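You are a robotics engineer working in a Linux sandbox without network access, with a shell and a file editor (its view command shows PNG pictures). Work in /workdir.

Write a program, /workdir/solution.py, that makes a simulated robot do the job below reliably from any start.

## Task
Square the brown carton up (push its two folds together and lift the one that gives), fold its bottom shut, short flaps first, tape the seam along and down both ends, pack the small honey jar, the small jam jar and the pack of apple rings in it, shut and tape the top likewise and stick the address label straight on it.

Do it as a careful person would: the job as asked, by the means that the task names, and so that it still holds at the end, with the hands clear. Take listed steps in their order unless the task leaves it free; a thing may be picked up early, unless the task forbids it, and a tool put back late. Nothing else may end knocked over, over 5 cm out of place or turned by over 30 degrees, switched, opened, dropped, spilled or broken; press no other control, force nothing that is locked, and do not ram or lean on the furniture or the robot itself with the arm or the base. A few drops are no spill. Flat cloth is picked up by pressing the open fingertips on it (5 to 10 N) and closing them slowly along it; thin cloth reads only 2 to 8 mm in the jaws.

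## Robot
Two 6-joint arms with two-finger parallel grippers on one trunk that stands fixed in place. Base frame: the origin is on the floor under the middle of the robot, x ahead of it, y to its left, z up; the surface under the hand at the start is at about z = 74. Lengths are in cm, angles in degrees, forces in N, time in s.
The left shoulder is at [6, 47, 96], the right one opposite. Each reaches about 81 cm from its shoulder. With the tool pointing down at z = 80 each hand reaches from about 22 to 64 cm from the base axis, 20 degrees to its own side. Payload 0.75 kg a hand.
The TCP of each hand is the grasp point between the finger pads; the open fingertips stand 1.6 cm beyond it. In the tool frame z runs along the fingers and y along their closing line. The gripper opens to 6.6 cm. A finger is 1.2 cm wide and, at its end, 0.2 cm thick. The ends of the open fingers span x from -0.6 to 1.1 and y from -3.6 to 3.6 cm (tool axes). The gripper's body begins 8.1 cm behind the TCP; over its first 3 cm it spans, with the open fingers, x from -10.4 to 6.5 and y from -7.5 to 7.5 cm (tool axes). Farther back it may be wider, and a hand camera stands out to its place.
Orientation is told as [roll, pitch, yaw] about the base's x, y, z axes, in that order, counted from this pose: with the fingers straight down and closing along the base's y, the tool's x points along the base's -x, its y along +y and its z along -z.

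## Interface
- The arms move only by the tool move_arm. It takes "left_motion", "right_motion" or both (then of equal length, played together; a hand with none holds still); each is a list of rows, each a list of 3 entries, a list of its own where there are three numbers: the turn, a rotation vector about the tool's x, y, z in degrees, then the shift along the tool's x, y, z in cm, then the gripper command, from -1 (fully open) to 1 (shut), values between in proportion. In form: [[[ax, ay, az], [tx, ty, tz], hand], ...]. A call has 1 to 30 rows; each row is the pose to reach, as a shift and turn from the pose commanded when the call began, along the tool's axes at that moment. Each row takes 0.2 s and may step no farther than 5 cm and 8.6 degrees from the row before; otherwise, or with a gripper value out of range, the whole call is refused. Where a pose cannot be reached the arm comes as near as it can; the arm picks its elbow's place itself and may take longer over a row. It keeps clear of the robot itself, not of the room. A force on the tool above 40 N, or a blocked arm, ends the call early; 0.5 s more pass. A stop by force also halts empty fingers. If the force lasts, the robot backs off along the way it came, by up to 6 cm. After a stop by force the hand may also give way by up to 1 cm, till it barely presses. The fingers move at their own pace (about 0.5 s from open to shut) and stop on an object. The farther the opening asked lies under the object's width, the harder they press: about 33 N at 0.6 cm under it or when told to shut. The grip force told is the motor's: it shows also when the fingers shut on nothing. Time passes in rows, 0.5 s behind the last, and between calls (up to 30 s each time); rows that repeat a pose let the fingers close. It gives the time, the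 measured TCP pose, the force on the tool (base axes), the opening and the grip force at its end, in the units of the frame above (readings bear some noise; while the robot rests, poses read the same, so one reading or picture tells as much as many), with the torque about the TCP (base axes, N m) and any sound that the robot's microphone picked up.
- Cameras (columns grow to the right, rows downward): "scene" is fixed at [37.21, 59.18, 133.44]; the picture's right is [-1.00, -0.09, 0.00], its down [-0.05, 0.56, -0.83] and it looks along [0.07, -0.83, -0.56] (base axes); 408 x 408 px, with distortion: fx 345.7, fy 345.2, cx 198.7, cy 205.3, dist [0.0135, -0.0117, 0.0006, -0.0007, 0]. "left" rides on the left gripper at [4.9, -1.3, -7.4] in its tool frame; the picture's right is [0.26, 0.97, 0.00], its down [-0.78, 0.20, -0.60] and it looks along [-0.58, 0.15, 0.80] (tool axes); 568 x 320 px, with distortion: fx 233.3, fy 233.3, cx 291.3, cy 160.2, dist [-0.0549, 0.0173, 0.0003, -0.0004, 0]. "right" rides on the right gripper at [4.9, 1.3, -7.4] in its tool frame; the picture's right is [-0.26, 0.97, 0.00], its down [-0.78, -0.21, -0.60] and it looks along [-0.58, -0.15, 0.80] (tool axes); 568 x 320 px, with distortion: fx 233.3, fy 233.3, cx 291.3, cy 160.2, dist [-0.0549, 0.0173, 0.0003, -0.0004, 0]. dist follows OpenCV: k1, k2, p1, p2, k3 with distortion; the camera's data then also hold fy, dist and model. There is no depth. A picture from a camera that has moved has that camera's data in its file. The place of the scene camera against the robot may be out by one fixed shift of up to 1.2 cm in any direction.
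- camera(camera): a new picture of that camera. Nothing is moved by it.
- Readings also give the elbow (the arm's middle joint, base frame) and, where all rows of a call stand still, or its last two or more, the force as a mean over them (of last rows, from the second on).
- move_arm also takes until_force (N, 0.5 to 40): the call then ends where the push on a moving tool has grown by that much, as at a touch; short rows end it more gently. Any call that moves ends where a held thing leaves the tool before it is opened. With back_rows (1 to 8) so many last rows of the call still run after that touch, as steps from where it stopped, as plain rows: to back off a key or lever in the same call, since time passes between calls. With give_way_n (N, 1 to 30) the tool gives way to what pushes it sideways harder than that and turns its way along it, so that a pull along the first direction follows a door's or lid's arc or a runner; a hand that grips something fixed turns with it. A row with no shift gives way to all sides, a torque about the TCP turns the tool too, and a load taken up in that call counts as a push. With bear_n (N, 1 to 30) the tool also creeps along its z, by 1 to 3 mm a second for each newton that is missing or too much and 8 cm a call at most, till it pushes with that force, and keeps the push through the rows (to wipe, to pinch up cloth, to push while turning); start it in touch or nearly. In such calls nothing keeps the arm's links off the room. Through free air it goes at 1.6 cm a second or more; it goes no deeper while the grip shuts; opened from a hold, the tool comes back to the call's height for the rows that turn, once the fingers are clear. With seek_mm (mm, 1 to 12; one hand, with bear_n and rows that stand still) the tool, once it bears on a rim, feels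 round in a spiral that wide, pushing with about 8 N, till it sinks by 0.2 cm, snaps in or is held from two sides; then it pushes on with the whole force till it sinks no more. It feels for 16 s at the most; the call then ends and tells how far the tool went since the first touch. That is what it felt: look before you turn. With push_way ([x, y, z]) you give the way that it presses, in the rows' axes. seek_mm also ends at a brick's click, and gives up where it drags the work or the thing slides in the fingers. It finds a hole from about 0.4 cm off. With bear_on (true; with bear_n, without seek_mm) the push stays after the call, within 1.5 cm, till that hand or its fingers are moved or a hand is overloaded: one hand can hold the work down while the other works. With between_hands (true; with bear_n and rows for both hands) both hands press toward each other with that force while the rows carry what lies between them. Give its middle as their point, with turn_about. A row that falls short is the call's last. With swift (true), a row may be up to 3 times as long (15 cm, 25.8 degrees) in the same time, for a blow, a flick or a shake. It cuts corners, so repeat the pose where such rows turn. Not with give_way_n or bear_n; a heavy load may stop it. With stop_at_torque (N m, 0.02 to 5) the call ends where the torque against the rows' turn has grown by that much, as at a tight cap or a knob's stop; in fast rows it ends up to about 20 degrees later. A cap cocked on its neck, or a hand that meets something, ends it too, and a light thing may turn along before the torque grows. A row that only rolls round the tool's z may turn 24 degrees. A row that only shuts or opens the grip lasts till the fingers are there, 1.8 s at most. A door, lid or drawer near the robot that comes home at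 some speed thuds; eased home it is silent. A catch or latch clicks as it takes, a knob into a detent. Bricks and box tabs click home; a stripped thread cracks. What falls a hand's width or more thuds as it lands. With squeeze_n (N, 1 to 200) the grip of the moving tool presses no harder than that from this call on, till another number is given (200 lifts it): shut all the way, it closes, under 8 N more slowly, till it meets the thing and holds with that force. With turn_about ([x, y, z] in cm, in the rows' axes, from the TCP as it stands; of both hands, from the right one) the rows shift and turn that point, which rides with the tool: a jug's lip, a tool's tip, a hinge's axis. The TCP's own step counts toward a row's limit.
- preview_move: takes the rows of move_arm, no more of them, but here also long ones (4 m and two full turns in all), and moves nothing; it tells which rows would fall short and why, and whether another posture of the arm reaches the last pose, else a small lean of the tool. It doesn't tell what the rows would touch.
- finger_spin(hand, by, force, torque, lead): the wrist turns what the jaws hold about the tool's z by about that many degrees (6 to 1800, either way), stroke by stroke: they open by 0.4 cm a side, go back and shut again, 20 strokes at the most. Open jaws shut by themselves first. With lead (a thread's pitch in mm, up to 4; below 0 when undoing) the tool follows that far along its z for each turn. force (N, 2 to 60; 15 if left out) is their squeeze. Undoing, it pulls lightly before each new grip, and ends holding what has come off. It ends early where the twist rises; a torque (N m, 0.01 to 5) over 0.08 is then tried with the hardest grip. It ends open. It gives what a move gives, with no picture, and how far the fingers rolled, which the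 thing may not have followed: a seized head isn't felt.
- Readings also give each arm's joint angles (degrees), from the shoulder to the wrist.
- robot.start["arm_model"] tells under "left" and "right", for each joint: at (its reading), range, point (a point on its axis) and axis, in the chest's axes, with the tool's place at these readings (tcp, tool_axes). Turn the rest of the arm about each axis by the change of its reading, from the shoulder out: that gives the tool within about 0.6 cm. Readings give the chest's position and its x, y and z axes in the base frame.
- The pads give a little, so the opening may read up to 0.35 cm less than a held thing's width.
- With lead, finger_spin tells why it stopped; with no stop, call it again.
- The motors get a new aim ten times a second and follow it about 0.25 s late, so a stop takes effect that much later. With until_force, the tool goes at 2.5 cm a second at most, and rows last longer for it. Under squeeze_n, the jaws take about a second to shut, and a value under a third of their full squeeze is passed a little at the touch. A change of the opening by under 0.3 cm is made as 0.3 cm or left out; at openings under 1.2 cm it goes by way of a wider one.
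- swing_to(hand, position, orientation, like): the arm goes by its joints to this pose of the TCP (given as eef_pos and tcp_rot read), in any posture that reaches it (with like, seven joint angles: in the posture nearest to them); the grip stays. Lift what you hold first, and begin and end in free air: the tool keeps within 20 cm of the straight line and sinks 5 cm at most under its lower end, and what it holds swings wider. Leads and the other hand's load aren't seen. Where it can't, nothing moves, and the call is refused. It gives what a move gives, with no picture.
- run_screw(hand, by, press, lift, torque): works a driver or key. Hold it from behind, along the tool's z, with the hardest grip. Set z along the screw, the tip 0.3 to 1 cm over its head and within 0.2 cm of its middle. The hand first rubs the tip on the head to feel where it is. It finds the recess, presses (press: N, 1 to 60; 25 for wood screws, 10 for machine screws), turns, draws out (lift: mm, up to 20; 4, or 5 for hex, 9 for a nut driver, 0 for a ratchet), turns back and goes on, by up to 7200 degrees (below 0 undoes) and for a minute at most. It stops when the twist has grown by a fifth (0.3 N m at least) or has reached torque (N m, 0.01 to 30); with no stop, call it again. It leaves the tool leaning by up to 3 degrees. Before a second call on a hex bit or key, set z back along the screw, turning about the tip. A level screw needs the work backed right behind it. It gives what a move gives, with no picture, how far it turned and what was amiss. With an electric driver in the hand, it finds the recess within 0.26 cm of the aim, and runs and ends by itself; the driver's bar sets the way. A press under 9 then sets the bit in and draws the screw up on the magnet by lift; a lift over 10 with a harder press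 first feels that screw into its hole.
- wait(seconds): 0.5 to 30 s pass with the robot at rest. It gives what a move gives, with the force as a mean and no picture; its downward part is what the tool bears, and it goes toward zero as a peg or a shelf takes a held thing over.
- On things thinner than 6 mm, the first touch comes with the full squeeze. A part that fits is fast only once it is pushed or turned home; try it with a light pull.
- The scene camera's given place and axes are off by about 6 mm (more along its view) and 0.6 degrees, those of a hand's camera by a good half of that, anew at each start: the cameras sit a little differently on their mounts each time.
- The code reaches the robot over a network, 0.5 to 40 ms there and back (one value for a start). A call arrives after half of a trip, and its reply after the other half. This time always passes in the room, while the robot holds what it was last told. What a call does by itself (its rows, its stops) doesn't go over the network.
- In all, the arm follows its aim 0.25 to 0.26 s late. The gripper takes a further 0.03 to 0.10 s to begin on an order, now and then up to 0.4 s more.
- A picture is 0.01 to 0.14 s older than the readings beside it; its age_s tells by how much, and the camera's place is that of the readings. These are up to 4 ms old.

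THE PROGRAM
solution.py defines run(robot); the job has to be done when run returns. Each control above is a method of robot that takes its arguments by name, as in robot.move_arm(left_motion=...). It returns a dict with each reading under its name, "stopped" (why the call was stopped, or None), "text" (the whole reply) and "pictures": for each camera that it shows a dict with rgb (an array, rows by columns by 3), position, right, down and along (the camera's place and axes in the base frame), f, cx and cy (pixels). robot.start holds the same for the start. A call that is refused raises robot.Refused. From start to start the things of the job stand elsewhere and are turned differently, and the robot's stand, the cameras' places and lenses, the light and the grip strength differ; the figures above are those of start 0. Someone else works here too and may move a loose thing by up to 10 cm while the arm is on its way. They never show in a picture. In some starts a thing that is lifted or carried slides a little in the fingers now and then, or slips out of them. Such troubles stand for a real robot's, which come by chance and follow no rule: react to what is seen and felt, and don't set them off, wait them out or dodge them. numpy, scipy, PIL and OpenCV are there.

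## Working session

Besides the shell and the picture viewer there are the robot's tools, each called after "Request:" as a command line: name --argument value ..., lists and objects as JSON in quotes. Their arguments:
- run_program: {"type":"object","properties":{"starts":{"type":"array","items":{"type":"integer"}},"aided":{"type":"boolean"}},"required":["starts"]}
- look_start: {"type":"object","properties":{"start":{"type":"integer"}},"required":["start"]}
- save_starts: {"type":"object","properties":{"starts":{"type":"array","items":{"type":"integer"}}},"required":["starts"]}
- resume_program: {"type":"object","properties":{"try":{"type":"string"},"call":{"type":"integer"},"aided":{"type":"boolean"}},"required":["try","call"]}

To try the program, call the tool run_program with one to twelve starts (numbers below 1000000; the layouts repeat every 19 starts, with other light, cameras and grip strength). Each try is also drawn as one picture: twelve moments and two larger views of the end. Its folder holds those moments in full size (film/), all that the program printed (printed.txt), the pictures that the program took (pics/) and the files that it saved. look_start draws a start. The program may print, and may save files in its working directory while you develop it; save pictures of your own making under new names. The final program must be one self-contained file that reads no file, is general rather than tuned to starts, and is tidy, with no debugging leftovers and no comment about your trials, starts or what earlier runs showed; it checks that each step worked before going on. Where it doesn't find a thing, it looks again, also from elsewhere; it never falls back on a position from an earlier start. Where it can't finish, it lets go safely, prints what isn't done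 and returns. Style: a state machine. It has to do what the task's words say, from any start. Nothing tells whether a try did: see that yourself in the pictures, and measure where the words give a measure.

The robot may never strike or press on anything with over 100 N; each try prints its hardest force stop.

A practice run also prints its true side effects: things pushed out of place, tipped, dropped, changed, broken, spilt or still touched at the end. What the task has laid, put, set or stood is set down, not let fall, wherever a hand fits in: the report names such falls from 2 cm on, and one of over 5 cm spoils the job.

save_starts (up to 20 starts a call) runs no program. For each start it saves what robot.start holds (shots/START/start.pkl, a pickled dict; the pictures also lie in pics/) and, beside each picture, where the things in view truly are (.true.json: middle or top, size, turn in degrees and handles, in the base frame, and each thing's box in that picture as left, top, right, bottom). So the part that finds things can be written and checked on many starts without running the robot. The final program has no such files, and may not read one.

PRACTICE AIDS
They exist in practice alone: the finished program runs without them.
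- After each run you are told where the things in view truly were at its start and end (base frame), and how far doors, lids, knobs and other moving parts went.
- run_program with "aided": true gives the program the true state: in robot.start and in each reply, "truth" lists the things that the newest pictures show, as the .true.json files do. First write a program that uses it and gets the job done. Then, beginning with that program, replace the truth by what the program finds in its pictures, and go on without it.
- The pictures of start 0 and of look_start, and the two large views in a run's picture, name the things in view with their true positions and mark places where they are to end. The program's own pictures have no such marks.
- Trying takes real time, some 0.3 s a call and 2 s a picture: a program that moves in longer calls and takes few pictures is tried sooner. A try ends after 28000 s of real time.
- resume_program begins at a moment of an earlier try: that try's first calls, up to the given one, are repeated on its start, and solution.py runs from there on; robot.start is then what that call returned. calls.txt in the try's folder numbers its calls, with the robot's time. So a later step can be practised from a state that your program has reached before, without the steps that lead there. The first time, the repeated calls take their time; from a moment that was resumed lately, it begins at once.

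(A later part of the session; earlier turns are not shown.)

Request:
run_program --starts '[412,413,414,415,416,417,418,422,423,425,426,429]'

```text
start 412: the program ran to its end; ended at 1172 s after 759 calls; force stops 0; side effects: none; picture: runs/087_start412/film.png
truly, at the start (base frame, cm): brown carton middle [44.7, -8.0, 74.2], turned -107.0 degrees; small honey jar middle [31.6, 25.7, 78.2], turned 45.0 degrees; brown carton inside top [40.7, -6.8, 81.3], turned -107.0 degrees; small jam jar middle [36.8, 20.5, 78.2], turned 45.0 degrees; pack of apple rings middle [42.0, 15.3, 78.3], turned 45.0 degrees; address label middle [57.9, 17.6, 81.5], turned -91.0 degrees; farm goods board middle [36.8, 20.5, 74.4], turned 45.0 degrees; brown carton back bottom flap middle [32.6, -18.9, 75.1], turned to 0.0 degrees (shut 90.0, open 0.0); brown carton front bottom flap middle [36.7, -5.5, 74.2], turned to 0.0 degrees (shut 90.0, open 0.0); brown carton left bottom flap middle [37.9, -2.8, 74.8], turned to 0.0 degrees (shut 90.0, open 0.0); label feeder middle [61.4, 17.5, 77.7], turned -91.0 degrees; brown carton back wall middle [40.6, -21.4, 75.1], turned to 178.0 degrees (shut 90.0, open 0.0); brown carton left wall middle [45.6, -5.1, 74.8], turned to 2.0 degrees (shut 90.0, open 0.0); brown carton right wall middle [39.7, -24.3, 74.4], turned to 2.0 degrees (shut 90.0, open 0.0); brown carton left top flap middle [53.2, -7.5, 74.8], turned to 0.0 degrees (shut 90.0, open 0.0); brown carton back top flap middle [48.6, -23.8, 75.1], turned to 0.0 degrees (shut 90.0, open 0.0)
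truly, at the end (base frame, cm): brown carton middle [45.5, -13.4, 79.0], turned -50.0 degrees; address label middle [42.4, -16.2, 84.0], turned -140.0 degrees; farm goods board middle [36.8, 20.5, 74.4], turned 45.0 degrees; label feeder middle [61.4, 17.5, 77.7], turned -91.0 degrees; brown carton left top flap middle [35.7, -13.0, 83.4], turned to 89.9 degrees (shut 90.0, open 0.0); brown carton front top flap middle [42.7, -15.7, 83.8], turned to 90.3 degrees (shut 90.0, open 0.0); brown carton left wall middle [33.4, -10.3, 79.0], turned to 89.6 degrees (shut 90.0, open 0.0); brown carton back top flap middle [37.3, -20.4, 83.8], turned to 90.2 degrees (shut 90.0, open 0.0); brown carton right top flap middle [44.2, -23.1, 83.4], turned to 89.9 degrees (shut 90.0, open 0.0); red tape gun middle [45.9, -41.6, 76.9], turned 19.0 degrees; brown carton back wall middle [34.5, -22.7, 79.0], turned to 90.4 degrees (shut 90.0, open 0.0); brown carton right wall middle [46.6, -25.8, 79.0], turned to 89.6 degrees (shut 90.0, open 0.0)
truly, parts that move: brown carton back bottom flap turns from 90 (shut) to 0 (open) degrees: 0 at the start, -2.1 to 90.3 on the way, 90 at the end; brown carton front bottom flap turns from 90 (shut) to 0 (open) degrees: 0 at the start, 0 to 90.4 on the way, 90 at the end; brown carton left bottom flap turns from 90 (shut) to 0 (open) degrees: 0 at the start, -0.2 to 102.1 on the way, 89.7 at the end; brown carton back wall turns from 90 (shut) to 0 (open) degrees: 178 at the start, 45 to 178 on the way, 90.4 at the end; brown carton left wall turns from 90 (shut) to 0 (open) degrees: 2 at the start, 2 to 135 on the way, 89.6 at the end; brown carton right wall turns from 90 (shut) to 0 (open) degrees: 2 at the start, 2 to 135 on the way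, 89.6 at the end; brown carton left top flap turns from 90 (shut) to 0 (open) degrees: 0 at the start, -1.1 to 102.5 on the way, 89.9 at the end; brown carton back top flap turns from 90 (shut) to 0 (open) degrees: 0 at the start, -0.1 to 90.4 on the way, 90.2 at the end
The label lies 0 degrees off the seam's direction.

start 413: the program ran to its end; ended at 2735 s after 1629 calls; force stops 0; side effects: none; picture: runs/087_start413/film.png
truly, at the start (base frame, cm): brown carton middle [51.5, -11.0, 74.2], turned -116.0 degrees; small honey jar middle [43.7, 7.9, 78.2], turned -118.0 degrees; brown carton inside top [47.7, -9.1, 81.3], turned -116.0 degrees; small jam jar middle [37.3, 11.4, 78.2], turned -118.0 degrees; pack of apple rings middle [30.8, 14.9, 78.3], turned -118.0 degrees; address label middle [54.2, 8.3, 81.5], turned -81.0 degrees; farm goods board middle [37.3, 11.4, 74.4], turned -118.0 degrees; label feeder middle [57.7, 8.9, 77.7], turned -81.0 degrees; brown carton left bottom flap middle [45.7, -4.7, 74.8], turned to 0.0 degrees (shut 90.0, open 0.0); brown carton back bottom flap middle [37.8, -19.8, 75.1], turned to 0.0 degrees (shut 90.0, open 0.0); brown carton right bottom flap middle [36.9, -22.7, 74.4], turned to -0.0 degrees (shut 90.0, open 0.0); brown carton front bottom flap middle [44.0, -7.3, 74.2], turned to 0.0 degrees (shut 90.0, open 0.0); brown carton back wall middle [45.4, -23.5, 75.1], turned to 178.0 degrees (shut 90.0, open 0.0); brown carton right wall middle [44.0, -26.2, 74.4], turned to 2.0 degrees (shut 90.0, open 0.0); brown carton left wall middle [52.8, -8.2, 74.8], turned to 2.0 degrees (shut 90.0, open 0.0); brown carton back top flap middle [52.9, -27.2, 75.1], turned to 0.0 degrees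 (shut 90.0, open 0.0)
truly, at the end (base frame, cm): brown carton middle [45.3, -12.9, 79.0], turned -49.0 degrees; address label middle [42.4, -15.5, 84.0], turned -136.0 degrees; farm goods board middle [37.0, 12.0, 74.4], turned -118.0 degrees; label feeder middle [57.6, 8.9, 77.7], turned -81.0 degrees; brown carton left top flap middle [35.5, -12.6, 83.4], turned to 90.0 degrees (shut 90.0, open 0.0); brown carton front top flap middle [42.6, -15.2, 83.8], turned to 90.3 degrees (shut 90.0, open 0.0); brown carton left wall middle [33.1, -10.0, 79.0], turned to 89.9 degrees (shut 90.0, open 0.0); brown carton back top flap middle [37.1, -20.0, 83.8], turned to 90.2 degrees (shut 90.0, open 0.0); brown carton right top flap middle [44.2, -22.6, 83.4], turned to 90.0 degrees (shut 90.0, open 0.0); red tape gun middle [45.4, -46.0, 76.9], turned 18.0 degrees; brown carton right wall middle [46.6, -25.3, 79.0], turned to 89.9 degrees (shut 90.0, open 0.0)
truly, parts that move: brown carton left bottom flap turns from 90 (shut) to 0 (open) degrees: 0 at the start, -0.1 to 101.6 on the way, 89.7 at the end; brown carton back bottom flap turns from 90 (shut) to 0 (open) degrees: 0 at the start, -1.5 to 90.3 on the way, 90 at the end; brown carton right bottom flap turns from 90 (shut) to 0 (open) degrees: -0 at the start, -0 to 102.9 on the way, 89.8 at the end; brown carton front bottom flap turns from 90 (shut) to 0 (open) degrees: 0 at the start, 0 to 90.4 on the way, 90 at the end; brown carton back wall turns from 90 (shut) to 0 (open) degrees: 178 at the start, 45 to 178 on the way, 90.1 at the end; brown carton right wall turns from 90 (shut) to 0 (open) degrees: 2 at the start, 2 to 135 on the way, 89.9 at the end; brown carton left wall turns from 90 (shut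) to 0 (open) degrees: 2 at the start, 2 to 135 on the way, 89.9 at the end; brown carton back top flap turns from 90 (shut) to 0 (open) degrees: 0 at the start, -0.2 to 90.4 on the way, 90.2 at the end
tape: stopped in row 8 (right hand): the held thing left the tool; the commanded pose is now the measured one
check_tape: the tape is incomplete
check_tape: the tape is incomplete
check_tape: the tape is incomplete
check_tape: the tape is incomplete
check_tape: the tape is incomplete
return_gun: stopped in row 8 (right hand): the held thing left the tool; the commanded pose is now the measured one
The label lies 2 degrees off the seam's direction.

start 414: the program ran to its end; ended at 1161 s after 758 calls; force stops 0; side effects: none; picture: runs/087_start414/film.png
truly, at the start (base frame, cm): brown carton middle [40.4, -7.7, 74.2], turned -78.0 degrees; small honey jar middle [31.3, 22.5, 78.2], turned 41.0 degrees; brown carton inside top [36.3, -8.6, 81.3], turned -78.0 degrees; small jam jar middle [36.1, 17.0, 78.2], turned 41.0 degrees; pack of apple rings middle [41.0, 11.4, 78.3], turned 41.0 degrees; address label middle [52.4, 13.3, 81.5], turned -80.0 degrees; brown carton left bottom flap middle [31.9, -6.4, 74.8], turned to 0.0 degrees (shut 90.0, open 0.0); brown carton front bottom flap middle [32.2, -9.5, 74.2], turned to 0.0 degrees (shut 90.0, open 0.0); brown carton left wall middle [39.8, -4.8, 74.8], turned to 2.0 degrees (shut 90.0, open 0.0); brown carton back bottom flap middle [35.1, -23.2, 75.1], turned to 0.0 degrees (shut 90.0, open 0.0); brown carton back wall middle [43.3, -21.4, 75.1], turned to 178.0 degrees (shut 90.0, open 0.0); farm goods board middle [36.1, 17.0, 74.4], turned 41.0 degrees; brown carton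 left top flap middle [47.6, -3.1, 74.8], turned to 0.0 degrees (shut 90.0, open 0.0); brown carton front top flap middle [48.6, -6.0, 74.2], turned to 0.0 degrees (shut 90.0, open 0.0); brown carton back top flap middle [51.5, -19.6, 75.1], turned to 0.0 degrees (shut 90.0, open 0.0); label feeder middle [55.9, 13.9, 77.7], turned -80.0 degrees
truly, at the end (base frame, cm): brown carton middle [44.7, -13.3, 79.0], turned -51.0 degrees; address label middle [41.6, -15.7, 84.0], turned -141.0 degrees; brown carton right top flap middle [43.3, -23.0, 83.4], turned to 90.0 degrees (shut 90.0, open 0.0); red tape gun middle [41.2, -46.4, 76.9], turned 17.0 degrees; brown carton back top flap middle [36.4, -20.2, 83.8], turned to 90.2 degrees (shut 90.0, open 0.0); brown carton right wall middle [45.6, -25.8, 79.0], turned to 89.6 degrees (shut 90.0, open 0.0); label feeder middle [55.9, 13.9, 77.7], turned -80.0 degrees; brown carton front top flap middle [42.0, -15.6, 83.8], turned to 90.3 degrees (shut 90.0, open 0.0); brown carton back wall middle [33.6, -22.4, 79.0], turned to 90.4 degrees (shut 90.0, open 0.0); farm goods board middle [36.1, 17.0, 74.4], turned 41.0 degrees; brown carton left top flap middle [35.0, -12.7, 83.4], turned to 90.0 degrees (shut 90.0, open 0.0); brown carton left wall middle [32.8, -10.0, 79.0], turned to 89.6 degrees (shut 90.0, open 0.0)
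truly, parts that move: brown carton left bottom flap turns from 90 (shut) to 0 (open) degrees: 0 at the start, -0.1 to 100.7 on the way, 89.8 at the end; brown carton front bottom flap turns from 90 (shut) to 0 (open) degrees: 0 at the start, 0 to 90.4 on the way, 90 at the end; brown carton left wall turns from 90 (shut) to 0 (open) degrees: 2 at the start, 2 to 135 on the way, 89.6 at the end; brown carton back bottom flap turns from 90 (shut) to 0 (open) degrees: 0 at the start, -1.5 to 90.3 on the way, 90 at the end; brown carton back wall turns from 90 (shut) to 0 (open) degrees: 178 at the start, 45 to 178 on the way, 90.4 at the end; brown carton left top flap turns from 90 (shut) to 0 (open) degrees: 0 at the start, -2.6 to 100 on the way, 90 at the end; brown carton front top flap turns from 90 (shut) to 0 (open) degrees: 0 at the start, -1.1 to 90.3 on the way, 90.3 at the end; brown carton back top flap turns from 90 (shut) to 0 (open) degrees: 0 at the start, -0.3 to 90.4 on the way, 90.2 at the end
put_in: the pack of apple rings had to be looked for anew
The label lies 0 degrees off the seam's direction.

start 415: the program ran to its end; ended at 1798 s after 1101 calls; force stops 1, the hardest at 43 N; side effects: none; picture: runs/087_start415/film.png
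truly, at the start (base frame, cm): brown carton middle [45.5, -17.1, 74.2], turned -91.0 degrees; small honey jar middle [36.3, 13.1, 78.2], turned -11.0 degrees; brown carton inside top [41.3, -17.1, 81.3], turned -91.0 degrees; small jam jar middle [34.9, 5.9, 78.2], turned -11.0 degrees; pack of apple rings middle [33.4, -1.3, 78.3], turned -11.0 degrees; address label middle [49.5, 7.3, 81.5], turned -78.0 degrees; brown carton left bottom flap middle [37.6, -14.0, 74.8], turned to 0.0 degrees (shut 90.0, open 0.0); farm goods board middle [34.9, 5.9, 74.4], turned -11.0 degrees; brown carton front bottom flap middle [37.2, -17.0, 74.2], turned to 0.0 degrees (shut 90.0, open 0.0); brown carton left wall middle [45.6, -14.1, 74.8], turned to 2.0 degrees (shut 90.0, open 0.0); label feeder middle [52.9, 8.0, 77.7], turned -78.0 degrees; brown carton back bottom flap middle [37.0, -31.0, 75.1], turned to 0.0 degrees (shut 90.0, open 0.0); brown carton back wall middle [45.3, -31.1, 75.1], turned to 178.0 degrees (shut 90.0, open 0.0); brown carton left top flap middle [53.6, -14.2, 74.8], turned to 0.0 degrees (shut 90.0, open 0.0); brown carton front top flap middle [53.9, -17.3, 74.2], turned to 0.0 degrees (shut 90.0, open 0.0); brown carton back top flap middle [53.7, -31.2, 75.1], turned to 0.0 degrees (shut 90.0, open 0.0)
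truly, at the end (base frame, cm): brown carton middle [42.0, -15.0, 79.0], turned -46.0 degrees; address label middle [39.2, -17.8, 84.0], turned -135.0 degrees; brown carton right top flap middle [41.4, -24.8, 83.4], turned to 90.0 degrees (shut 90.0, open 0.0); brown carton back top flap middle [34.2, -22.6, 83.8], turned to 90.2 degrees (shut 90.0, open 0.0); brown carton right wall middle [43.9, -27.4, 79.0], turned to 89.7 degrees (shut 90.0, open 0.0); brown carton front top flap middle [39.4, -17.5, 83.8], turned to 90.3 degrees (shut 90.0, open 0.0); red tape gun middle [44.0, -53.2, 76.9], turned 16.0 degrees; brown carton back wall middle [31.7, -25.1, 79.0], turned to 90.3 degrees (shut 90.0, open 0.0); brown carton left top flap middle [32.2, -15.3, 83.4], turned to 90.0 degrees (shut 90.0, open 0.0); brown carton left wall middle [29.7, -12.7, 79.0], turned to 89.7 degrees (shut 90.0, open 0.0)
truly, parts that move: brown carton left bottom flap turns from 90 (shut) to 0 (open) degrees: 0 at the start, 0 to 99.2 on the way, 89.8 at the end; brown carton front bottom flap turns from 90 (shut) to 0 (open) degrees: 0 at the start, 0 to 90.3 on the way, 90 at the end; brown carton left wall turns from 90 (shut) to 0 (open) degrees: 2 at the start, 2 to 135 on the way, 89.7 at the end; brown carton back bottom flap turns from 90 (shut) to 0 (open) degrees: 0 at the start, -1.5 to 90.3 on the way, 90.2 at the end; brown carton back wall turns from 90 (shut) to 0 (open) degrees: 178 at the start, 45 to 178 on the way, 90.3 at the end; brown carton left top flap turns from 90 (shut) to 0 (open) degrees: 0 at the start, -2.8 to 102.1 on the way, 90 at the end; brown carton front top flap turns from 90 (shut) to 0 (open) degrees: 0 at the start, -1.8 to 90.3 on the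 way, 90.3 at the end; brown carton back top flap turns from 90 (shut) to 0 (open) degrees: 0 at the start, -0.6 to 90.4 on the way, 90.2 at the end
take_stock: not found: pack of apple rings
check_tape: the tape is incomplete
check_tape: the tape is incomplete
check_tape: the tape is incomplete
The label lies 1 degrees off the seam's direction.

start 416: the program ran to its end; ended at 1394 s after 943 calls; force stops 1, the hardest at 42 N; side effects: none; picture: runs/087_start416/film.png
truly, at the start (base frame, cm): brown carton middle [49.9, -20.9, 74.2], turned -85.0 degrees; small honey jar middle [44.7, 1.9, 78.2], turned -175.0 degrees; brown carton inside top [45.7, -21.2, 81.3], turned -85.0 degrees; small jam jar middle [44.0, 9.2, 78.2], turned -175.0 degrees; pack of apple rings middle [43.3, 16.6, 78.3], turned -175.0 degrees; address label middle [60.8, 9.0, 81.5], turned -95.0 degrees; brown carton front bottom flap middle [41.5, -21.6, 74.2], turned to 0.0 degrees (shut 90.0, open 0.0); brown carton left bottom flap middle [41.7, -18.6, 74.8], turned to 0.0 degrees (shut 90.0, open 0.0); brown carton back bottom flap middle [42.8, -35.6, 75.1], turned to 0.0 degrees (shut 90.0, open 0.0); farm goods board middle [44.0, 9.2, 74.4], turned -175.0 degrees; brown carton left wall middle [49.6, -17.9, 74.8], turned to 2.0 degrees (shut 90.0, open 0.0); brown carton right bottom flap middle [43.5, -38.5, 74.4], turned to -0.0 degrees (shut 90.0, open 0.0); brown carton back wall middle [51.2, -34.8, 75.1], turned to 178.0 degrees (shut 90.0, open 0.0); brown carton left top flap middle [57.6, -17.1, 74.8], turned to 0.0 degrees (shut 90.0, open 0.0); brown carton front top flap middle [58.2, -20.1, 74.2], turned to 0.0 degrees (shut 90.0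, open 0.0); brown carton back top flap middle [59.5, -34.0, 75.1], turned to 0.0 degrees (shut 90.0, open 0.0)
truly, at the end (base frame, cm): brown carton middle [46.5, -14.3, 79.0], turned -49.0 degrees; address label middle [43.4, -16.9, 84.0], turned -140.0 degrees; farm goods board middle [44.0, 9.2, 74.4], turned -174.0 degrees; brown carton left top flap middle [36.8, -14.0, 83.4], turned to 90.0 degrees (shut 90.0, open 0.0); label feeder middle [64.3, 8.7, 77.7], turned -95.0 degrees; brown carton left wall middle [34.4, -11.3, 79.0], turned to 89.7 degrees (shut 90.0, open 0.0); brown carton front top flap middle [43.8, -16.6, 83.8], turned to 90.3 degrees (shut 90.0, open 0.0); brown carton back top flap middle [38.4, -21.4, 83.8], turned to 90.2 degrees (shut 90.0, open 0.0); brown carton right top flap middle [45.4, -24.0, 83.4], turned to 90.0 degrees (shut 90.0, open 0.0); brown carton back wall middle [35.6, -23.7, 79.0], turned to 90.3 degrees (shut 90.0, open 0.0)
truly, parts that move: brown carton front bottom flap turns from 90 (shut) to 0 (open) degrees: 0 at the start, -0.5 to 90.4 on the way, 90 at the end; brown carton left bottom flap turns from 90 (shut) to 0 (open) degrees: 0 at the start, 0 to 103.5 on the way, 89.7 at the end; brown carton back bottom flap turns from 90 (shut) to 0 (open) degrees: 0 at the start, -1.5 to 90.4 on the way, 90.2 at the end; brown carton left wall turns from 90 (shut) to 0 (open) degrees: 2 at the start, 2 to 135 on the way, 89.7 at the end; brown carton right bottom flap turns from 90 (shut) to 0 (open) degrees: -0 at the start, -0.2 to 103.6 on the way, 89.8 at the end; brown carton back wall turns from 90 (shut) to 0 (open) degrees: 178 at the start, 45 to 178 on the way, 90.3 at the end; brown carton left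 top flap turns from 90 (shut) to 0 (open) degrees: 0 at the start, -1.8 to 104.3 on the way, 90 at the end; brown carton front top flap turns from 90 (shut) to 0 (open) degrees: 0 at the start, -1.9 to 90.4 on the way, 90.3 at the end
take_gun: stopped in row 6 (right hand): the held thing left the tool; the commanded pose is now the measured one
put_in: the honey jar had to be looked for anew
The label lies 1 degrees off the seam's direction.

start 417: the program ran to its end; ended at 1180 s after 737 calls; force stops 1, the hardest at 40 N; side effects: none; picture: runs/087_start417/film.png
truly, at the start (base frame, cm): brown carton middle [45.4, -8.2, 74.2], turned -89.0 degrees; small honey jar middle [47.6, 20.8, 78.2], turned -74.0 degrees; brown carton inside top [41.2, -8.2, 81.3], turned -89.0 degrees; small jam jar middle [40.6, 18.8, 78.2], turned -74.0 degrees; pack of apple rings middle [33.5, 16.8, 78.3], turned -74.0 degrees; address label middle [57.8, 16.4, 81.5], turned -90.0 degrees; farm goods board middle [40.6, 18.8, 74.4], turned -74.0 degrees; label feeder middle [61.3, 16.4, 77.7], turned -90.0 degrees; brown carton left bottom flap middle [37.3, -5.3, 74.8], turned to 0.0 degrees (shut 90.0, open 0.0); brown carton front bottom flap middle [37.0, -8.3, 74.2], turned to 0.0 degrees (shut 90.0, open 0.0); brown carton back bottom flap middle [37.1, -22.3, 75.1], turned to 0.0 degrees (shut 90.0, open 0.0); brown carton left wall middle [45.3, -5.2, 74.8], turned to 2.0 degrees (shut 90.0, open 0.0); brown carton right bottom flap middle [37.5, -25.3, 74.4], turned to -0.0 degrees (shut 90.0, open 0.0); brown carton back wall middle [45.5, -22.2, 75.1], turned to 178.0 degrees (shut 90.0, open 0.0); brown carton right wall middle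 [45.5, -25.2, 74.4], turned to 2.0 degrees (shut 90.0, open 0.0); brown carton left top flap middle [53.3, -5.1, 74.8], turned to 0.0 degrees (shut 90.0, open 0.0)
truly, at the end (base frame, cm): brown carton middle [45.3, -13.1, 79.0], turned -50.0 degrees; address label middle [42.3, -15.8, 84.0], turned -140.0 degrees; farm goods board middle [40.6, 18.8, 74.4], turned -74.0 degrees; label feeder middle [61.3, 16.4, 77.7], turned -90.0 degrees; brown carton left top flap middle [35.6, -12.7, 83.4], turned to 90.0 degrees (shut 90.0, open 0.0); brown carton front top flap middle [42.6, -15.4, 83.8], turned to 90.3 degrees (shut 90.0, open 0.0); brown carton left wall middle [33.3, -10.0, 79.0], turned to 89.5 degrees (shut 90.0, open 0.0); brown carton right top flap middle [44.1, -22.9, 83.4], turned to 90.0 degrees (shut 90.0, open 0.0); brown carton back top flap middle [37.1, -20.1, 83.8], turned to 90.2 degrees (shut 90.0, open 0.0); red tape gun middle [46.3, -42.2, 76.9], turned -10.0 degrees; brown carton right wall middle [46.4, -25.6, 79.0], turned to 89.5 degrees (shut 90.0, open 0.0)
truly, parts that move: brown carton left bottom flap turns from 90 (shut) to 0 (open) degrees: 0 at the start, -0.1 to 105.1 on the way, 89.7 at the end; brown carton front bottom flap turns from 90 (shut) to 0 (open) degrees: 0 at the start, 0 to 90.4 on the way, 90 at the end; brown carton back bottom flap turns from 90 (shut) to 0 (open) degrees: 0 at the start, -1.5 to 90.3 on the way, 90 at the end; brown carton left wall turns from 90 (shut) to 0 (open) degrees: 2 at the start, 2 to 135 on the way, 89.5 at the end; brown carton right bottom flap turns from 90 (shut) to 0 (open) degrees: -0 at the start, -0.2 to 106.4 on the way, 89.7 at the end; brown carton back wall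 turns from 90 (shut) to 0 (open) degrees: 178 at the start, 45 to 178 on the way, 90.5 at the end; brown carton right wall turns from 90 (shut) to 0 (open) degrees: 2 at the start, 2 to 135 on the way, 89.5 at the end; brown carton left top flap turns from 90 (shut) to 0 (open) degrees: 0 at the start, -0.9 to 103.4 on the way, 90 at the end
The label lies 0 degrees off the seam's direction.

start 418: the program ran to its end; ended at 1183 s after 734 calls; force stops 0; side effects: none; picture: runs/087_start418/film.png
truly, at the start (base frame, cm): brown carton middle [49.7, -12.4, 74.2], turned -120.0 degrees; small honey jar middle [46.4, 12.6, 78.2], turned -84.0 degrees; brown carton inside top [46.1, -10.3, 81.3], turned -120.0 degrees; small jam jar middle [39.1, 11.8, 78.2], turned -84.0 degrees; pack of apple rings middle [31.8, 11.1, 78.3], turned -84.0 degrees; address label middle [58.0, 11.1, 81.5], turned -87.0 degrees; farm goods board middle [39.1, 11.8, 74.4], turned -84.0 degrees; brown carton back bottom flap middle [35.5, -20.3, 75.1], turned to 0.0 degrees (shut 90.0, open 0.0); brown carton right bottom flap middle [34.3, -23.1, 74.4], turned to -0.0 degrees (shut 90.0, open 0.0); brown carton front bottom flap middle [42.5, -8.2, 74.2], turned to 0.0 degrees (shut 90.0, open 0.0); brown carton left bottom flap middle [44.3, -5.8, 74.8], turned to 0.0 degrees (shut 90.0, open 0.0); brown carton back wall middle [42.8, -24.5, 75.1], turned to 178.0 degrees (shut 90.0, open 0.0); brown carton right wall middle [41.2, -27.1, 74.4], turned to 2.0 degrees (shut 90.0, open 0.0); brown carton left wall middle [51.2, -9.8, 74.8], turned to 2.0 degrees (shut 90.0, open 0.0); label feeder middle [61.5, 11.3, 77.7], turned -87.0 degrees;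 brown carton back top flap middle [50.0, -28.7, 75.1], turned to 0.0 degrees (shut 90.0, open 0.0)
truly, at the end (base frame, cm): brown carton middle [44.6, -13.3, 79.0], turned -50.0 degrees; address label middle [41.6, -15.9, 84.0], turned -139.0 degrees; farm goods board middle [39.1, 11.9, 74.4], turned -84.0 degrees; label feeder middle [61.5, 11.3, 77.7], turned -87.0 degrees; brown carton left top flap middle [34.9, -12.8, 83.4], turned to 89.9 degrees (shut 90.0, open 0.0); brown carton front top flap middle [41.9, -15.6, 83.8], turned to 90.3 degrees (shut 90.0, open 0.0); brown carton left wall middle [32.6, -10.1, 79.0], turned to 89.6 degrees (shut 90.0, open 0.0); brown carton back top flap middle [36.4, -20.3, 83.8], turned to 90.2 degrees (shut 90.0, open 0.0); brown carton right top flap middle [43.3, -23.1, 83.4], turned to 89.9 degrees (shut 90.0, open 0.0); red tape gun middle [44.1, -48.1, 76.9], turned 5.0 degrees; brown carton right wall middle [45.6, -25.8, 79.0], turned to 89.6 degrees (shut 90.0, open 0.0)
truly, parts that move: brown carton back bottom flap turns from 90 (shut) to 0 (open) degrees: 0 at the start, -1.5 to 90.3 on the way, 90 at the end; brown carton right bottom flap turns from 90 (shut) to 0 (open) degrees: -0 at the start, -0.1 to 103.1 on the way, 89.7 at the end; brown carton front bottom flap turns from 90 (shut) to 0 (open) degrees: 0 at the start, 0 to 90.3 on the way, 90 at the end; brown carton left bottom flap turns from 90 (shut) to 0 (open) degrees: 0 at the start, -0.1 to 99.5 on the way, 89.7 at the end; brown carton back wall turns from 90 (shut) to 0 (open) degrees: 178 at the start, 45 to 178 on the way, 90.4 at the end; brown carton right wall turns from 90 (shut) to 0 (open) degrees: 2 at the start, 2 to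 135 on the way, 89.6 at the end; brown carton left wall turns from 90 (shut) to 0 (open) degrees: 2 at the start, 2 to 135 on the way, 89.6 at the end; brown carton back top flap turns from 90 (shut) to 0 (open) degrees: 0 at the start, -0.3 to 90.4 on the way, 90.2 at the end
The label lies 1 degrees off the seam's direction.

start 422: the program ran to its end; ended at 1316 s after 852 calls; force stops 1, the hardest at 42 N; side effects: none; picture: runs/087_start422/film.png
truly, at the start (base frame, cm): small honey jar middle [41.3, 23.2, 78.2], turned 1.0 degrees; brown carton inside top [41.8, -6.5, 81.3], turned -80.0 degrees; small jam jar middle [41.4, 15.9, 78.2], turned 1.0 degrees; pack of apple rings middle [41.5, 8.5, 78.3], turned 1.0 degrees; address label middle [52.6, 16.1, 81.5], turned -87.0 degrees; brown carton left bottom flap middle [37.6, -4.1, 74.8], turned to 0.0 degrees (shut 90.0, open 0.0); brown carton front bottom flap middle [37.7, -7.1, 74.2], turned to 0.0 degrees (shut 90.0, open 0.0); brown carton left wall middle [45.5, -2.8, 74.8], turned to 2.0 degrees (shut 90.0, open 0.0); brown carton back bottom flap middle [40.0, -20.9, 75.1], turned to 0.0 degrees (shut 90.0, open 0.0); brown carton back wall middle [48.3, -19.5, 75.1], turned to 178.0 degrees (shut 90.0, open 0.0); brown carton right bottom flap middle [40.9, -23.8, 74.4], turned to -0.0 degrees (shut 90.0, open 0.0); brown carton left top flap middle [53.3, -1.4, 74.8], turned to 0.0 degrees (shut 90.0, open 0.0); brown carton front top flap middle [54.2, -4.4, 74.2], turned to 0.0 degrees (shut 90.0, open 0.0); brown carton right wall middle [48.8, -22.5, 74.4], turned to 2.0 degrees (shut 90.0, open 0.0); farm goods board middle [41.4, 15.9, 74.4], turned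 1.0 degrees; brown carton back top flap middle [56.6, -18.1, 75.1], turned to 0.0 degrees (shut 90.0, open 0.0)
truly, at the end (base frame, cm): brown carton middle [44.0, -13.0, 79.0], turned -50.0 degrees; address label middle [41.1, -15.5, 84.0], turned -139.0 degrees; farm goods board middle [41.4, 15.9, 74.4], turned 1.0 degrees; label feeder middle [56.1, 16.3, 77.7], turned -87.0 degrees; brown carton left top flap middle [34.3, -12.5, 83.4], turned to 90.0 degrees (shut 90.0, open 0.0); brown carton front top flap middle [41.3, -15.3, 83.8], turned to 90.3 degrees (shut 90.0, open 0.0); brown carton left wall middle [32.0, -9.8, 79.0], turned to 89.6 degrees (shut 90.0, open 0.0); brown carton right top flap middle [42.7, -22.7, 83.4], turned to 90.0 degrees (shut 90.0, open 0.0); brown carton back top flap middle [35.8, -19.9, 83.8], turned to 90.2 degrees (shut 90.0, open 0.0); red tape gun middle [42.5, -37.6, 76.9], turned 21.0 degrees; brown carton right wall middle [45.0, -25.4, 79.0], turned to 89.6 degrees (shut 90.0, open 0.0); carton leaflet middle [76.7, -2.6, 87.3], turned -89.0 degrees
truly, parts that move: brown carton left bottom flap turns from 90 (shut) to 0 (open) degrees: 0 at the start, -0.1 to 103.8 on the way, 89.7 at the end; brown carton front bottom flap turns from 90 (shut) to 0 (open) degrees: 0 at the start, 0 to 90.4 on the way, 90 at the end; brown carton left wall turns from 90 (shut) to 0 (open) degrees: 2 at the start, 2 to 135 on the way, 89.6 at the end; brown carton back bottom flap turns from 90 (shut) to 0 (open) degrees: 0 at the start, -1.6 to 90.3 on the way, 90 at the end; brown carton back wall turns from 90 (shut) to 0 (open) degrees: 178 at the start, 45 to 178 on the way, 90.4 at the end; brown carton right bottom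 flap turns from 90 (shut) to 0 (open) degrees: -0 at the start, -0.2 to 105.2 on the way, 89.8 at the end; brown carton left top flap turns from 90 (shut) to 0 (open) degrees: 0 at the start, -3 to 102.7 on the way, 90 at the end; brown carton front top flap turns from 90 (shut) to 0 (open) degrees: 0 at the start, -0.3 to 90.3 on the way, 90.3 at the end
put_in: the jam jar had to be looked for anew
The label lies 1 degrees off the seam's direction.

start 423: the program ran to its end; ended at 1295 s after 874 calls; force stops 2, the hardest at 40 N; side effects: none; picture: runs/087_start423/film.png
truly, at the start (base frame, cm): small honey jar middle [51.8, 5.9, 78.2], turned -119.0 degrees; brown carton inside top [49.6, -19.5, 81.3], turned -92.0 degrees; small jam jar middle [45.5, 9.5, 78.2], turned -119.0 degrees; pack of apple rings middle [39.0, 13.1, 78.3], turned -119.0 degrees; address label middle [63.1, 9.8, 81.5], turned -111.0 degrees; brown carton left bottom flap middle [45.9, -16.3, 74.8], turned to 0.0 degrees (shut 90.0, open 0.0); brown carton front bottom flap middle [45.5, -19.3, 74.2], turned to 0.0 degrees (shut 90.0, open 0.0); farm goods board middle [45.5, 9.5, 74.4], turned -119.0 degrees; brown carton left wall middle [53.9, -16.6, 74.8], turned to 2.0 degrees (shut 90.0, open 0.0); brown carton back bottom flap middle [45.1, -33.3, 75.1], turned to 0.0 degrees (shut 90.0, open 0.0); brown carton right bottom flap middle [45.4, -36.4, 74.4], turned to -0.0 degrees (shut 90.0, open 0.0); brown carton back wall middle [53.5, -33.6, 75.1], turned to 178.0 degrees (shut 90.0, open 0.0); brown carton left top flap middle [61.9, -16.8, 74.8], turned to 0.0 degrees (shut 90.0, open 0.0); brown carton front top flap middle [62.2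, -19.8, 74.2], turned to 0.0 degrees (shut 90.0, open 0.0); brown carton right wall middle [53.4, -36.6, 74.4], turned to 2.0 degrees (shut 90.0, open 0.0); label feeder middle [66.4, 8.5, 77.7], turned -111.0 degrees
truly, at the end (base frame, cm): brown carton middle [35.1, -22.5, 85.9], turned -49.0 degrees; small honey jar middle [51.8, 5.9, 78.2], turned -119.0 degrees; small jam jar middle [45.5, 9.5, 78.2], turned -119.0 degrees; pack of apple rings middle [39.0, 13.1, 78.3], turned -119.0 degrees; address label middle [63.1, 9.8, 81.5], turned -111.0 degrees; brown carton left bottom flap middle [36.2, -12.8, 90.5], turned to 86.9 degrees (shut 90.0, open 0.0); farm goods board middle [45.5, 9.5, 74.4], turned -119.0 degrees; brown carton back bottom flap middle [43.9, -14.9, 92.9], turned to 51.9 degrees (shut 90.0, open 0.0); brown carton left wall middle [33.8, -10.1, 85.9], turned to 89.8 degrees (shut 90.0, open 0.0); brown carton back wall middle [46.0, -13.0, 85.9], turned to 90.2 degrees (shut 90.0, open 0.0); brown carton right wall middle [47.3, -25.4, 85.9], turned to 89.8 degrees (shut 90.0, open 0.0); brown carton right bottom flap middle [44.9, -22.7, 90.5], turned to 87.0 degrees (shut 90.0, open 0.0); red tape gun middle [75.9, -48.8, 76.9], turned 94.0 degrees; brown carton front bottom flap middle [37.3, -20.6, 92.9], turned to 51.8 degrees (shut 90.0, open 0.0); brown carton left top flap middle [33.8, -10.1, 77.9], turned to 0.0 degrees (shut 90.0, open 0.0); label feeder middle [66.4, 8.5, 77.7], turned -111.0 degrees
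truly, parts that move: brown carton left bottom flap turns from 90 (shut) to 0 (open) degrees: 0 at the start, 0 to 100.4 on the way, 86.9 at the end; brown carton front bottom flap turns from 90 (shut) to 0 (open) degrees: 0 at the start, -0.4 to 90.4 on the way, 51.8 at the end; brown carton left wall turns from 90 (shut) to 0 (open) degrees: 2 at the start, 2 to 135 on the way, 89.8 at the end; brown carton back bottom flap turns from 90 (shut) to 0 (open) degrees: 0 at the start, -1.5 to 90.3 on the way, 51.9 at the end; brown carton right bottom flap turns from 90 (shut) to 0 (open) degrees: -0 at the start, -0.1 to 104.5 on the way, 87 at the end; brown carton back wall turns from 90 (shut) to 0 (open) degrees: 178 at the start, 45 to 178 on the way, 90.2 at the end; brown carton left top flap turns from 90 (shut) to 0 (open) degrees: 0 at the start, 0 to 0 on the way, 0 at the end; brown carton front top flap turns from 90 (shut) to 0 (open) degrees: 0 at the start, -0.4 to 2.5 on the way, 1.3 at the end
tape: stopped in row 4 (left hand): the force on the tool passed its limit at 40 N (the readings are from after the stop); the commanded pose is now the measured one
drag_gun: there is no room to fetch the tape gun
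drag_gun: there is no room to fetch the tape gun
drag_gun: there is no room to fetch the tape gun
drag_gun: there is no room to fetch the tape gun
drag_gun: there is no room to fetch the tape gun
drag_gun: there is no room to fetch the tape gun
drag_gun: there is no room to fetch the tape gun
drag_gun: there is no room to fetch the tape gun
drag_gun: there is no room to fetch the tape gun
drag_gun: there is no room to fetch the tape gun
drag_gun: tried too often
Not finished: its bottom is not taped shut; the goods are not all packed; its top is not taped shut; the label is not stuck on; the tape gun is not back in its place

start 425: the program ran to its end; ended at 1134 s after 733 calls; force stops 0; side effects: none; picture: runs/087_start425/film.png
truly, at the start (base frame, cm): brown carton middle [50.6, -15.6, 74.2], turned -70.0 degrees; small honey jar middle [45.4, 9.5, 78.2], turned -89.0 degrees; brown carton inside top [46.7, -17.1, 81.3], turned -70.0 degrees; small jam jar middle [38.1, 9.4, 78.2], turned -89.0 degrees; pack of apple rings middle [30.7, 9.3, 78.3], turned -89.0 degrees; address label middle [57.6, 8.6, 81.5], turned -89.0 degrees; brown carton left bottom flap middle [42.1, -15.6, 74.8], turned to 0.0 degrees (shut 90.0, open 0.0); farm goods board middle [38.1, 9.4, 74.4], turned -89.0 degrees; brown carton front bottom flap middle [42.8, -18.5, 74.2], turned to 0.0 degrees (shut 90.0, open 0.0); brown carton left wall middle [49.6, -12.8, 74.8], turned to 2.0 degrees (shut 90.0, open 0.0); brown carton back bottom flap middle [47.6, -31.6, 75.1], turned to 0.0 degrees (shut 90.0, open 0.0); brown carton left top flap middle [57.1, -10.0, 74.8], turned to 0.0 degrees (shut 90.0, open 0.0); brown carton front top flap middle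 [58.5, -12.7, 74.2], turned to 0.0 degrees (shut 90.0, open 0.0); brown carton back wall middle [55.5, -28.7, 75.1], turned to 178.0 degrees (shut 90.0, open 0.0); label feeder middle [61.1, 8.6, 77.7], turned -89.0 degrees; brown carton back top flap middle [63.3, -25.8, 75.1], turned to 0.0 degrees (shut 90.0, open 0.0)
truly, at the end (base frame, cm): brown carton middle [44.5, -12.9, 79.0], turned -49.0 degrees; address label middle [41.4, -15.4, 84.0], turned -140.0 degrees; brown carton right top flap middle [43.3, -22.7, 83.4], turned to 90.0 degrees (shut 90.0, open 0.0); brown carton back top flap middle [36.3, -20.0, 83.8], turned to 90.2 degrees (shut 90.0, open 0.0); brown carton right wall middle [45.7, -25.4, 79.0], turned to 89.6 degrees (shut 90.0, open 0.0); brown carton back wall middle [33.6, -22.4, 79.0], turned to 90.4 degrees (shut 90.0, open 0.0); brown carton front top flap middle [41.7, -15.2, 83.8], turned to 90.3 degrees (shut 90.0, open 0.0); red tape gun middle [43.3, -55.2, 76.9], turned 8.0 degrees; brown carton left top flap middle [34.7, -12.6, 83.4], turned to 90.0 degrees (shut 90.0, open 0.0); farm goods board middle [38.1, 9.4, 74.4], turned -89.0 degrees; brown carton left wall middle [32.4, -9.9, 79.0], turned to 89.6 degrees (shut 90.0, open 0.0); label feeder middle [61.1, 8.6, 77.7], turned -89.0 degrees
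truly, parts that move: brown carton left bottom flap turns from 90 (shut) to 0 (open) degrees: 0 at the start, -0.1 to 103.6 on the way, 89.8 at the end; brown carton front bottom flap turns from 90 (shut) to 0 (open) degrees: 0 at the start, 0 to 90.3 on the way, 90.2 at the end; brown carton left wall turns from 90 (shut) to 0 (open) degrees: 2 at the start, 2 to 135 on the way, 89.6 at the end; brown carton back bottom flap turns from 90 (shut) to 0 (open) degrees: 0 at the start, -1.6 to 90.4 on the way, 90 at the end; brown carton left top flap turns from 90 (shut) to 0 (open) degrees: 0 at the start, -1.3 to 103.1 on the way, 90 at the end; brown carton front top flap turns from 90 (shut) to 0 (open) degrees: 0 at the start, -0.9 to 90.4 on the way, 90.3 at the end; brown carton back wall turns from 90 (shut) to 0 (open) degrees: 178 at the start, 45 to 178 on the way, 90.4 at the end; brown carton back top flap turns from 90 (shut) to 0 (open) degrees: 0 at the start, 0 to 90.4 on the way, 90.2 at the end
The label lies 0 degrees off the seam's direction.

start 426: the program ran to its end; ended at 1180 s after 761 calls; force stops 0; side effects: none; picture: runs/087_start426/film.png
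truly, at the start (base frame, cm): brown carton middle [49.6, -10.2, 74.2], turned -86.0 degrees; small honey jar middle [50.3, 12.1, 78.2], turned -80.0 degrees; brown carton inside top [45.4, -10.5, 81.3], turned -86.0 degrees; small jam jar middle [43.1, 10.9, 78.2], turned -80.0 degrees; pack of apple rings middle [35.8, 9.7, 78.3], turned -80.0 degrees; address label middle [62.7, 11.4, 81.5], turned -83.0 degrees; farm goods board middle [43.1, 10.9, 74.4], turned -80.0 degrees; brown carton back bottom flap middle [42.2, -24.7, 75.1], turned to 0.0 degrees (shut 90.0, open 0.0); brown carton front bottom flap middle [41.2, -10.8, 74.2], turned to 0.0 degrees (shut 90.0, open 0.0); brown carton left bottom flap middle [41.4, -7.7, 74.8], turned to 0.0 degrees (shut 90.0, open 0.0); brown carton back wall middle [50.5, -24.2, 75.1], turned to 178.0 degrees (shut 90.0, open 0.0); brown carton left wall middle [49.4, -7.2, 74.8], turned to 2.0 degrees (shut 90.0, open 0.0); brown carton left top flap middle [57.4, -6.7, 74.8], turned to 0.0 degrees (shut 90.0, open 0.0); label feeder middle [66.2, 11.9, 77.7], turned -83.0 degrees; brown carton back top flap middle [58.9, -23.6, 75.1], turned to 0.0 degrees (shut 90.0, open 0.0); brown carton front top flap middle [58.0, -9.7, 74.2], turned to 0.0 degrees (shut 90.0, open 0.0)
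truly, at the end (base frame, cm): brown carton middle [43.6, -15.8, 79.0], turned -46.0 degrees; address label middle [40.7, -18.5, 84.0], turned -135.0 degrees; brown carton right top flap middle [43.0, -25.6, 83.4], turned to 90.0 degrees (shut 90.0, open 0.0); brown carton back top flap middle [35.9, -23.4, 83.8], turned to 90.2 degrees (shut 90.0, open 0.0); brown carton right wall middle [45.5, -28.1, 79.0], turned to 89.5 degrees (shut 90.0, open 0.0); brown carton front top flap middle [41.0, -18.3, 83.8], turned to 90.3 degrees (shut 90.0, open 0.0); brown carton back wall middle [33.3, -25.8, 79.0], turned to 90.5 degrees (shut 90.0, open 0.0); red tape gun middle [52.1, -45.6, 76.9], turned 0.0 degrees; brown carton left top flap middle [33.8, -16.0, 83.4], turned to 90.0 degrees (shut 90.0, open 0.0); farm goods board middle [43.1, 10.9, 74.4], turned -80.0 degrees; brown carton left wall middle [31.3, -13.5, 79.0], turned to 89.5 degrees (shut 90.0, open 0.0)
truly, parts that move: brown carton back bottom flap turns from 90 (shut) to 0 (open) degrees: 0 at the start, -1.9 to 90.4 on the way, 90.1 at the end; brown carton front bottom flap turns from 90 (shut) to 0 (open) degrees: 0 at the start, -0.5 to 90.3 on the way, 90 at the end; brown carton left bottom flap turns from 90 (shut) to 0 (open) degrees: 0 at the start, 0 to 102.6 on the way, 89.8 at the end; brown carton back wall turns from 90 (shut) to 0 (open) degrees: 178 at the start, 45 to 178 on the way, 90.5 at the end; brown carton left wall turns from 90 (shut) to 0 (open) degrees: 2 at the start, 2 to 135 on the way, 89.5 at the end; brown carton left top flap turns from 90 (shut) to 0 (open) degrees: 0 at the start, -2.3 to 102.1 on the way, 90 at the end; brown carton back top flap turns from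 90 (shut) to 0 (open) degrees: 0 at the start, -0.1 to 90.4 on the way, 90.2 at the end; brown carton front top flap turns from 90 (shut) to 0 (open) degrees: 0 at the start, -1.4 to 90.4 on the way, 90.3 at the end
The label lies 1 degrees off the seam's direction.

start 429: the program ran to its end; ended at 1637 s after 1182 calls; force stops 1, the hardest at 43 N; side effects: none; picture: runs/087_start429/film.png
truly, at the start (base frame, cm): small honey jar middle [44.8, 21.6, 78.2], turned -119.0 degrees; brown carton inside top [46.0, -0.1, 81.3], turned -99.0 degrees; small jam jar middle [38.4, 25.1, 78.2], turned -119.0 degrees; pack of apple rings middle [31.9, 28.6, 78.3], turned -119.0 degrees; address label middle [57.1, 20.6, 81.5], turned -75.0 degrees; brown carton back bottom flap middle [39.8, -13.3, 75.1], turned to 0.0 degrees (shut 90.0, open 0.0); brown carton right bottom flap middle [39.7, -16.3, 74.4], turned to -0.0 degrees (shut 90.0, open 0.0); brown carton front bottom flap middle [41.9, 0.6, 74.2], turned to 0.0 degrees (shut 90.0, open 0.0); brown carton left bottom flap middle [42.7, 3.5, 74.8], turned to 0.0 degrees (shut 90.0, open 0.0); brown carton back wall middle [48.1, -14.5, 75.1], turned to 178.0 degrees (shut 90.0, open 0.0); brown carton right wall middle [47.7, -17.5, 74.4], turned to 2.0 degrees (shut 90.0, open 0.0); farm goods board middle [38.4, 25.1, 74.4], turned -119.0 degrees; brown carton left wall middle [50.6, 2.3, 74.8], turned to 2.0 degrees (shut 90.0, open 0.0); brown carton back top flap middle [56.4, -15.8, 75.1], turned to 0.0 degrees (shut 90.0, open 0.0); brown carton right top flap middle [55.6, -18.7, 74.4], turned to -0.0 degrees (shut 90.0, open 0.0); brown carton front top flap middle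 [58.5, -1.9, 74.2], turned to 0.0 degrees (shut 90.0, open 0.0)
truly, at the end (base frame, cm): brown carton middle [45.5, -11.7, 79.0], turned -49.0 degrees; small honey jar middle [39.9, -10.7, 78.1], turned -49.0 degrees; brown carton inside top [40.0, -16.4, 74.8], turned -49.0 degrees; small jam jar middle [32.8, 9.3, 77.4], turned -103.0 degrees; pack of apple rings middle [31.9, 28.6, 78.3], turned -119.0 degrees; address label middle [57.1, 20.6, 81.5], turned -75.0 degrees; brown carton right top flap middle [46.7, -24.1, 87.0], turned to 0.0 degrees (shut 90.0, open 0.0); brown carton left top flap middle [33.5, -8.7, 87.0], turned to 1.3 degrees (shut 90.0, open 0.0); brown carton front top flap middle [45.5, -11.7, 87.4], turned to -0.4 degrees (shut 90.0, open 0.0); farm goods board middle [38.4, 25.1, 74.4], turned -119.0 degrees; brown carton back top flap middle [34.6, -21.1, 87.4], turned to -0.4 degrees (shut 90.0, open 0.0); label feeder middle [60.5, 21.5, 77.7], turned -75.0 degrees; red tape gun middle [46.7, -34.9, 76.9], turned 17.0 degrees; brown carton left wall middle [33.4, -8.7, 79.0], turned to 89.6 degrees (shut 90.0, open 0.0); brown carton right wall middle [46.7, -24.1, 79.0], turned to 89.6 degrees (shut 90.0, open 0.0); brown carton left bottom flap middle [35.8, -11.4, 74.6], turned to 89.8 degrees (shut 90.0, open 0.0)
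truly, parts that move: brown carton back bottom flap turns from 90 (shut) to 0 (open) degrees: 0 at the start, -1.7 to 90.3 on the way, 90.2 at the end; brown carton right bottom flap turns from 90 (shut) to 0 (open) degrees: -0 at the start, -0.1 to 102.3 on the way, 89.9 at the end; brown carton front bottom flap turns from 90 (shut) to 0 (open) degrees: 0 at the start, 0 to 90.4 on the way, 90.2 at the end; brown carton left bottom flap turns from 90 (shut) to 0 (open) degrees: 0 at the start, -0.1 to 104.9 on the way, 89.8 at the end; brown carton back wall turns from 90 (shut) to 0 (open) degrees: 178 at the start, 45 to 178 on the way, 90.4 at the end; brown carton right wall turns from 90 (shut) to 0 (open) degrees: 2 at the start, 2 to 135 on the way, 89.6 at the end; brown carton left wall turns from 90 (shut) to 0 (open) degrees: 2 at the start, 2 to 135 on the way, 89.6 at the end; brown carton back top flap turns from 90 (shut) to 0 (open) degrees: 0 at the start, -0.5 to 4 on the way, -0.4 at the end
put_in: stopped in row 7 (right hand): the held thing left the tool; the commanded pose is now the measured one
find_good: the fallen jam jar is not found
find_good: the fallen jam jar is not found
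find_good: the fallen jam jar is not found
find_good: the fallen jam jar is not found
find_good: the fallen jam jar is not found
find_good: the fallen jam jar is not found
find_good: the fallen jam jar is not found
find_good: the fallen jam jar is not found
find_good: tried too often
Not finished: the goods are not all packed; its top is not taped shut; the label is not stuck on
```

```bash
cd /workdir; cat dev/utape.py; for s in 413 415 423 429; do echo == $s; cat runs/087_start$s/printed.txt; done
```

```text
"""utape.py RUN starts.. : unrolled tape pictures of unaided runs at each check_tape -> view/a.png"""
exec(open('/workdir/dev/ulib.py').read())
def checks(u):
    k=[(n,u.files[n]) for n in u.ns]; out=[]
    for i in range(30,len(k)-5):
        if ''.join(e[0] for _,e in k[i:i+6])=='slrlrs': out.append([n for n,_ in k[i:i+5]])
    return out
def at_check(u,ns,rim):
    job=u.job; job.pictures=[u.pic(n) for n in ns[:3]]; job.carton=job.before=vec(39,-17,-50,rim,90,90,90,90,90)
    place,_,sup=job.match_carton(); job.carton=place; job.pictures+=[u.pic(n) for n in ns[3:]]
    return place,sup
if __name__=='__main__':
    rows=[]
    for st in sys.argv[2:]:
        u=U('%s_start%s'%(sys.argv[1],st)); C=checks(u)
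        for ns in C:
            place,sup=at_check(u,ns,RIM_ON_FLAPS if ns[0]<C[0][0]+150 else RIM_ON_BOTTOM)
            print(st,ns[0],place[:4].round(1),sup.sum(0),f0(100*u.job.tape_seen()),flush=True)
            K=int(os.environ.get("K",9)); im=np.hstack([unrolled(u.job.pictures[3],u.job.frame,K)[2*K:-2*K,:20*K],unrolled(u.job.pictures[4],u.job.frame,K)[2*K:-2*K,20*K:]]); im[:6]=np.hstack([unrolled(u.job.pictures[3],u.job.frame,K)[:6]]); cv2.putText(im,'%s:%d'%(st,ns[0]),(3,12),0,.45,(0,0,255),1); rows.append(im)
    sheet(rows,int(os.environ.get('C',3)))
== 413
tape: stopped in row 8 (right hand): the held thing left the tool; the commanded pose is now the measured one
check_tape: the tape is incomplete
check_tape: the tape is incomplete
check_tape: the tape is incomplete
check_tape: the tape is incomplete
check_tape: the tape is incomplete
return_gun: stopped in row 8 (right hand): the held thing left the tool; the commanded pose is now the measured one
The label lies 2 degrees off the seam's direction.
== 415
take_stock: not found: pack of apple rings
check_tape: the tape is incomplete
check_tape: the tape is incomplete
check_tape: the tape is incomplete
The label lies 1 degrees off the seam's direction.
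== 423
tape: stopped in row 4 (left hand): the force on the tool passed its limit at 40 N (the readings are from after the stop); the commanded pose is now the measured one
drag_gun: there is no room to fetch the tape gun
drag_gun: there is no room to fetch the tape gun
drag_gun: there is no room to fetch the tape gun
drag_gun: there is no room to fetch the tape gun
drag_gun: there is no room to fetch the tape gun
drag_gun: there is no room to fetch the tape gun
drag_gun: there is no room to fetch the tape gun
drag_gun: there is no room to fetch the tape gun
drag_gun: there is no room to fetch the tape gun
drag_gun: there is no room to fetch the tape gun
drag_gun: tried too often
Not finished: its bottom is not taped shut; the goods are not all packed; its top is not taped shut; the label is not stuck on; the tape gun is not back in its place
== 429
put_in: stopped in row 7 (right hand): the held thing left the tool; the commanded pose is now the measured one
find_good: the fallen jam jar is not found
find_good: the fallen jam jar is not found
find_good: the fallen jam jar is not found
find_good: the fallen jam jar is not found
find_good: the fallen jam jar is not found
find_good: the fallen jam jar is not found
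find_good: the fallen jam jar is not found
find_good: the fallen jam jar is not found
find_good: tried too often
Not finished: the goods are not all packed; its top is not taped shut; the label is not stuck on
```

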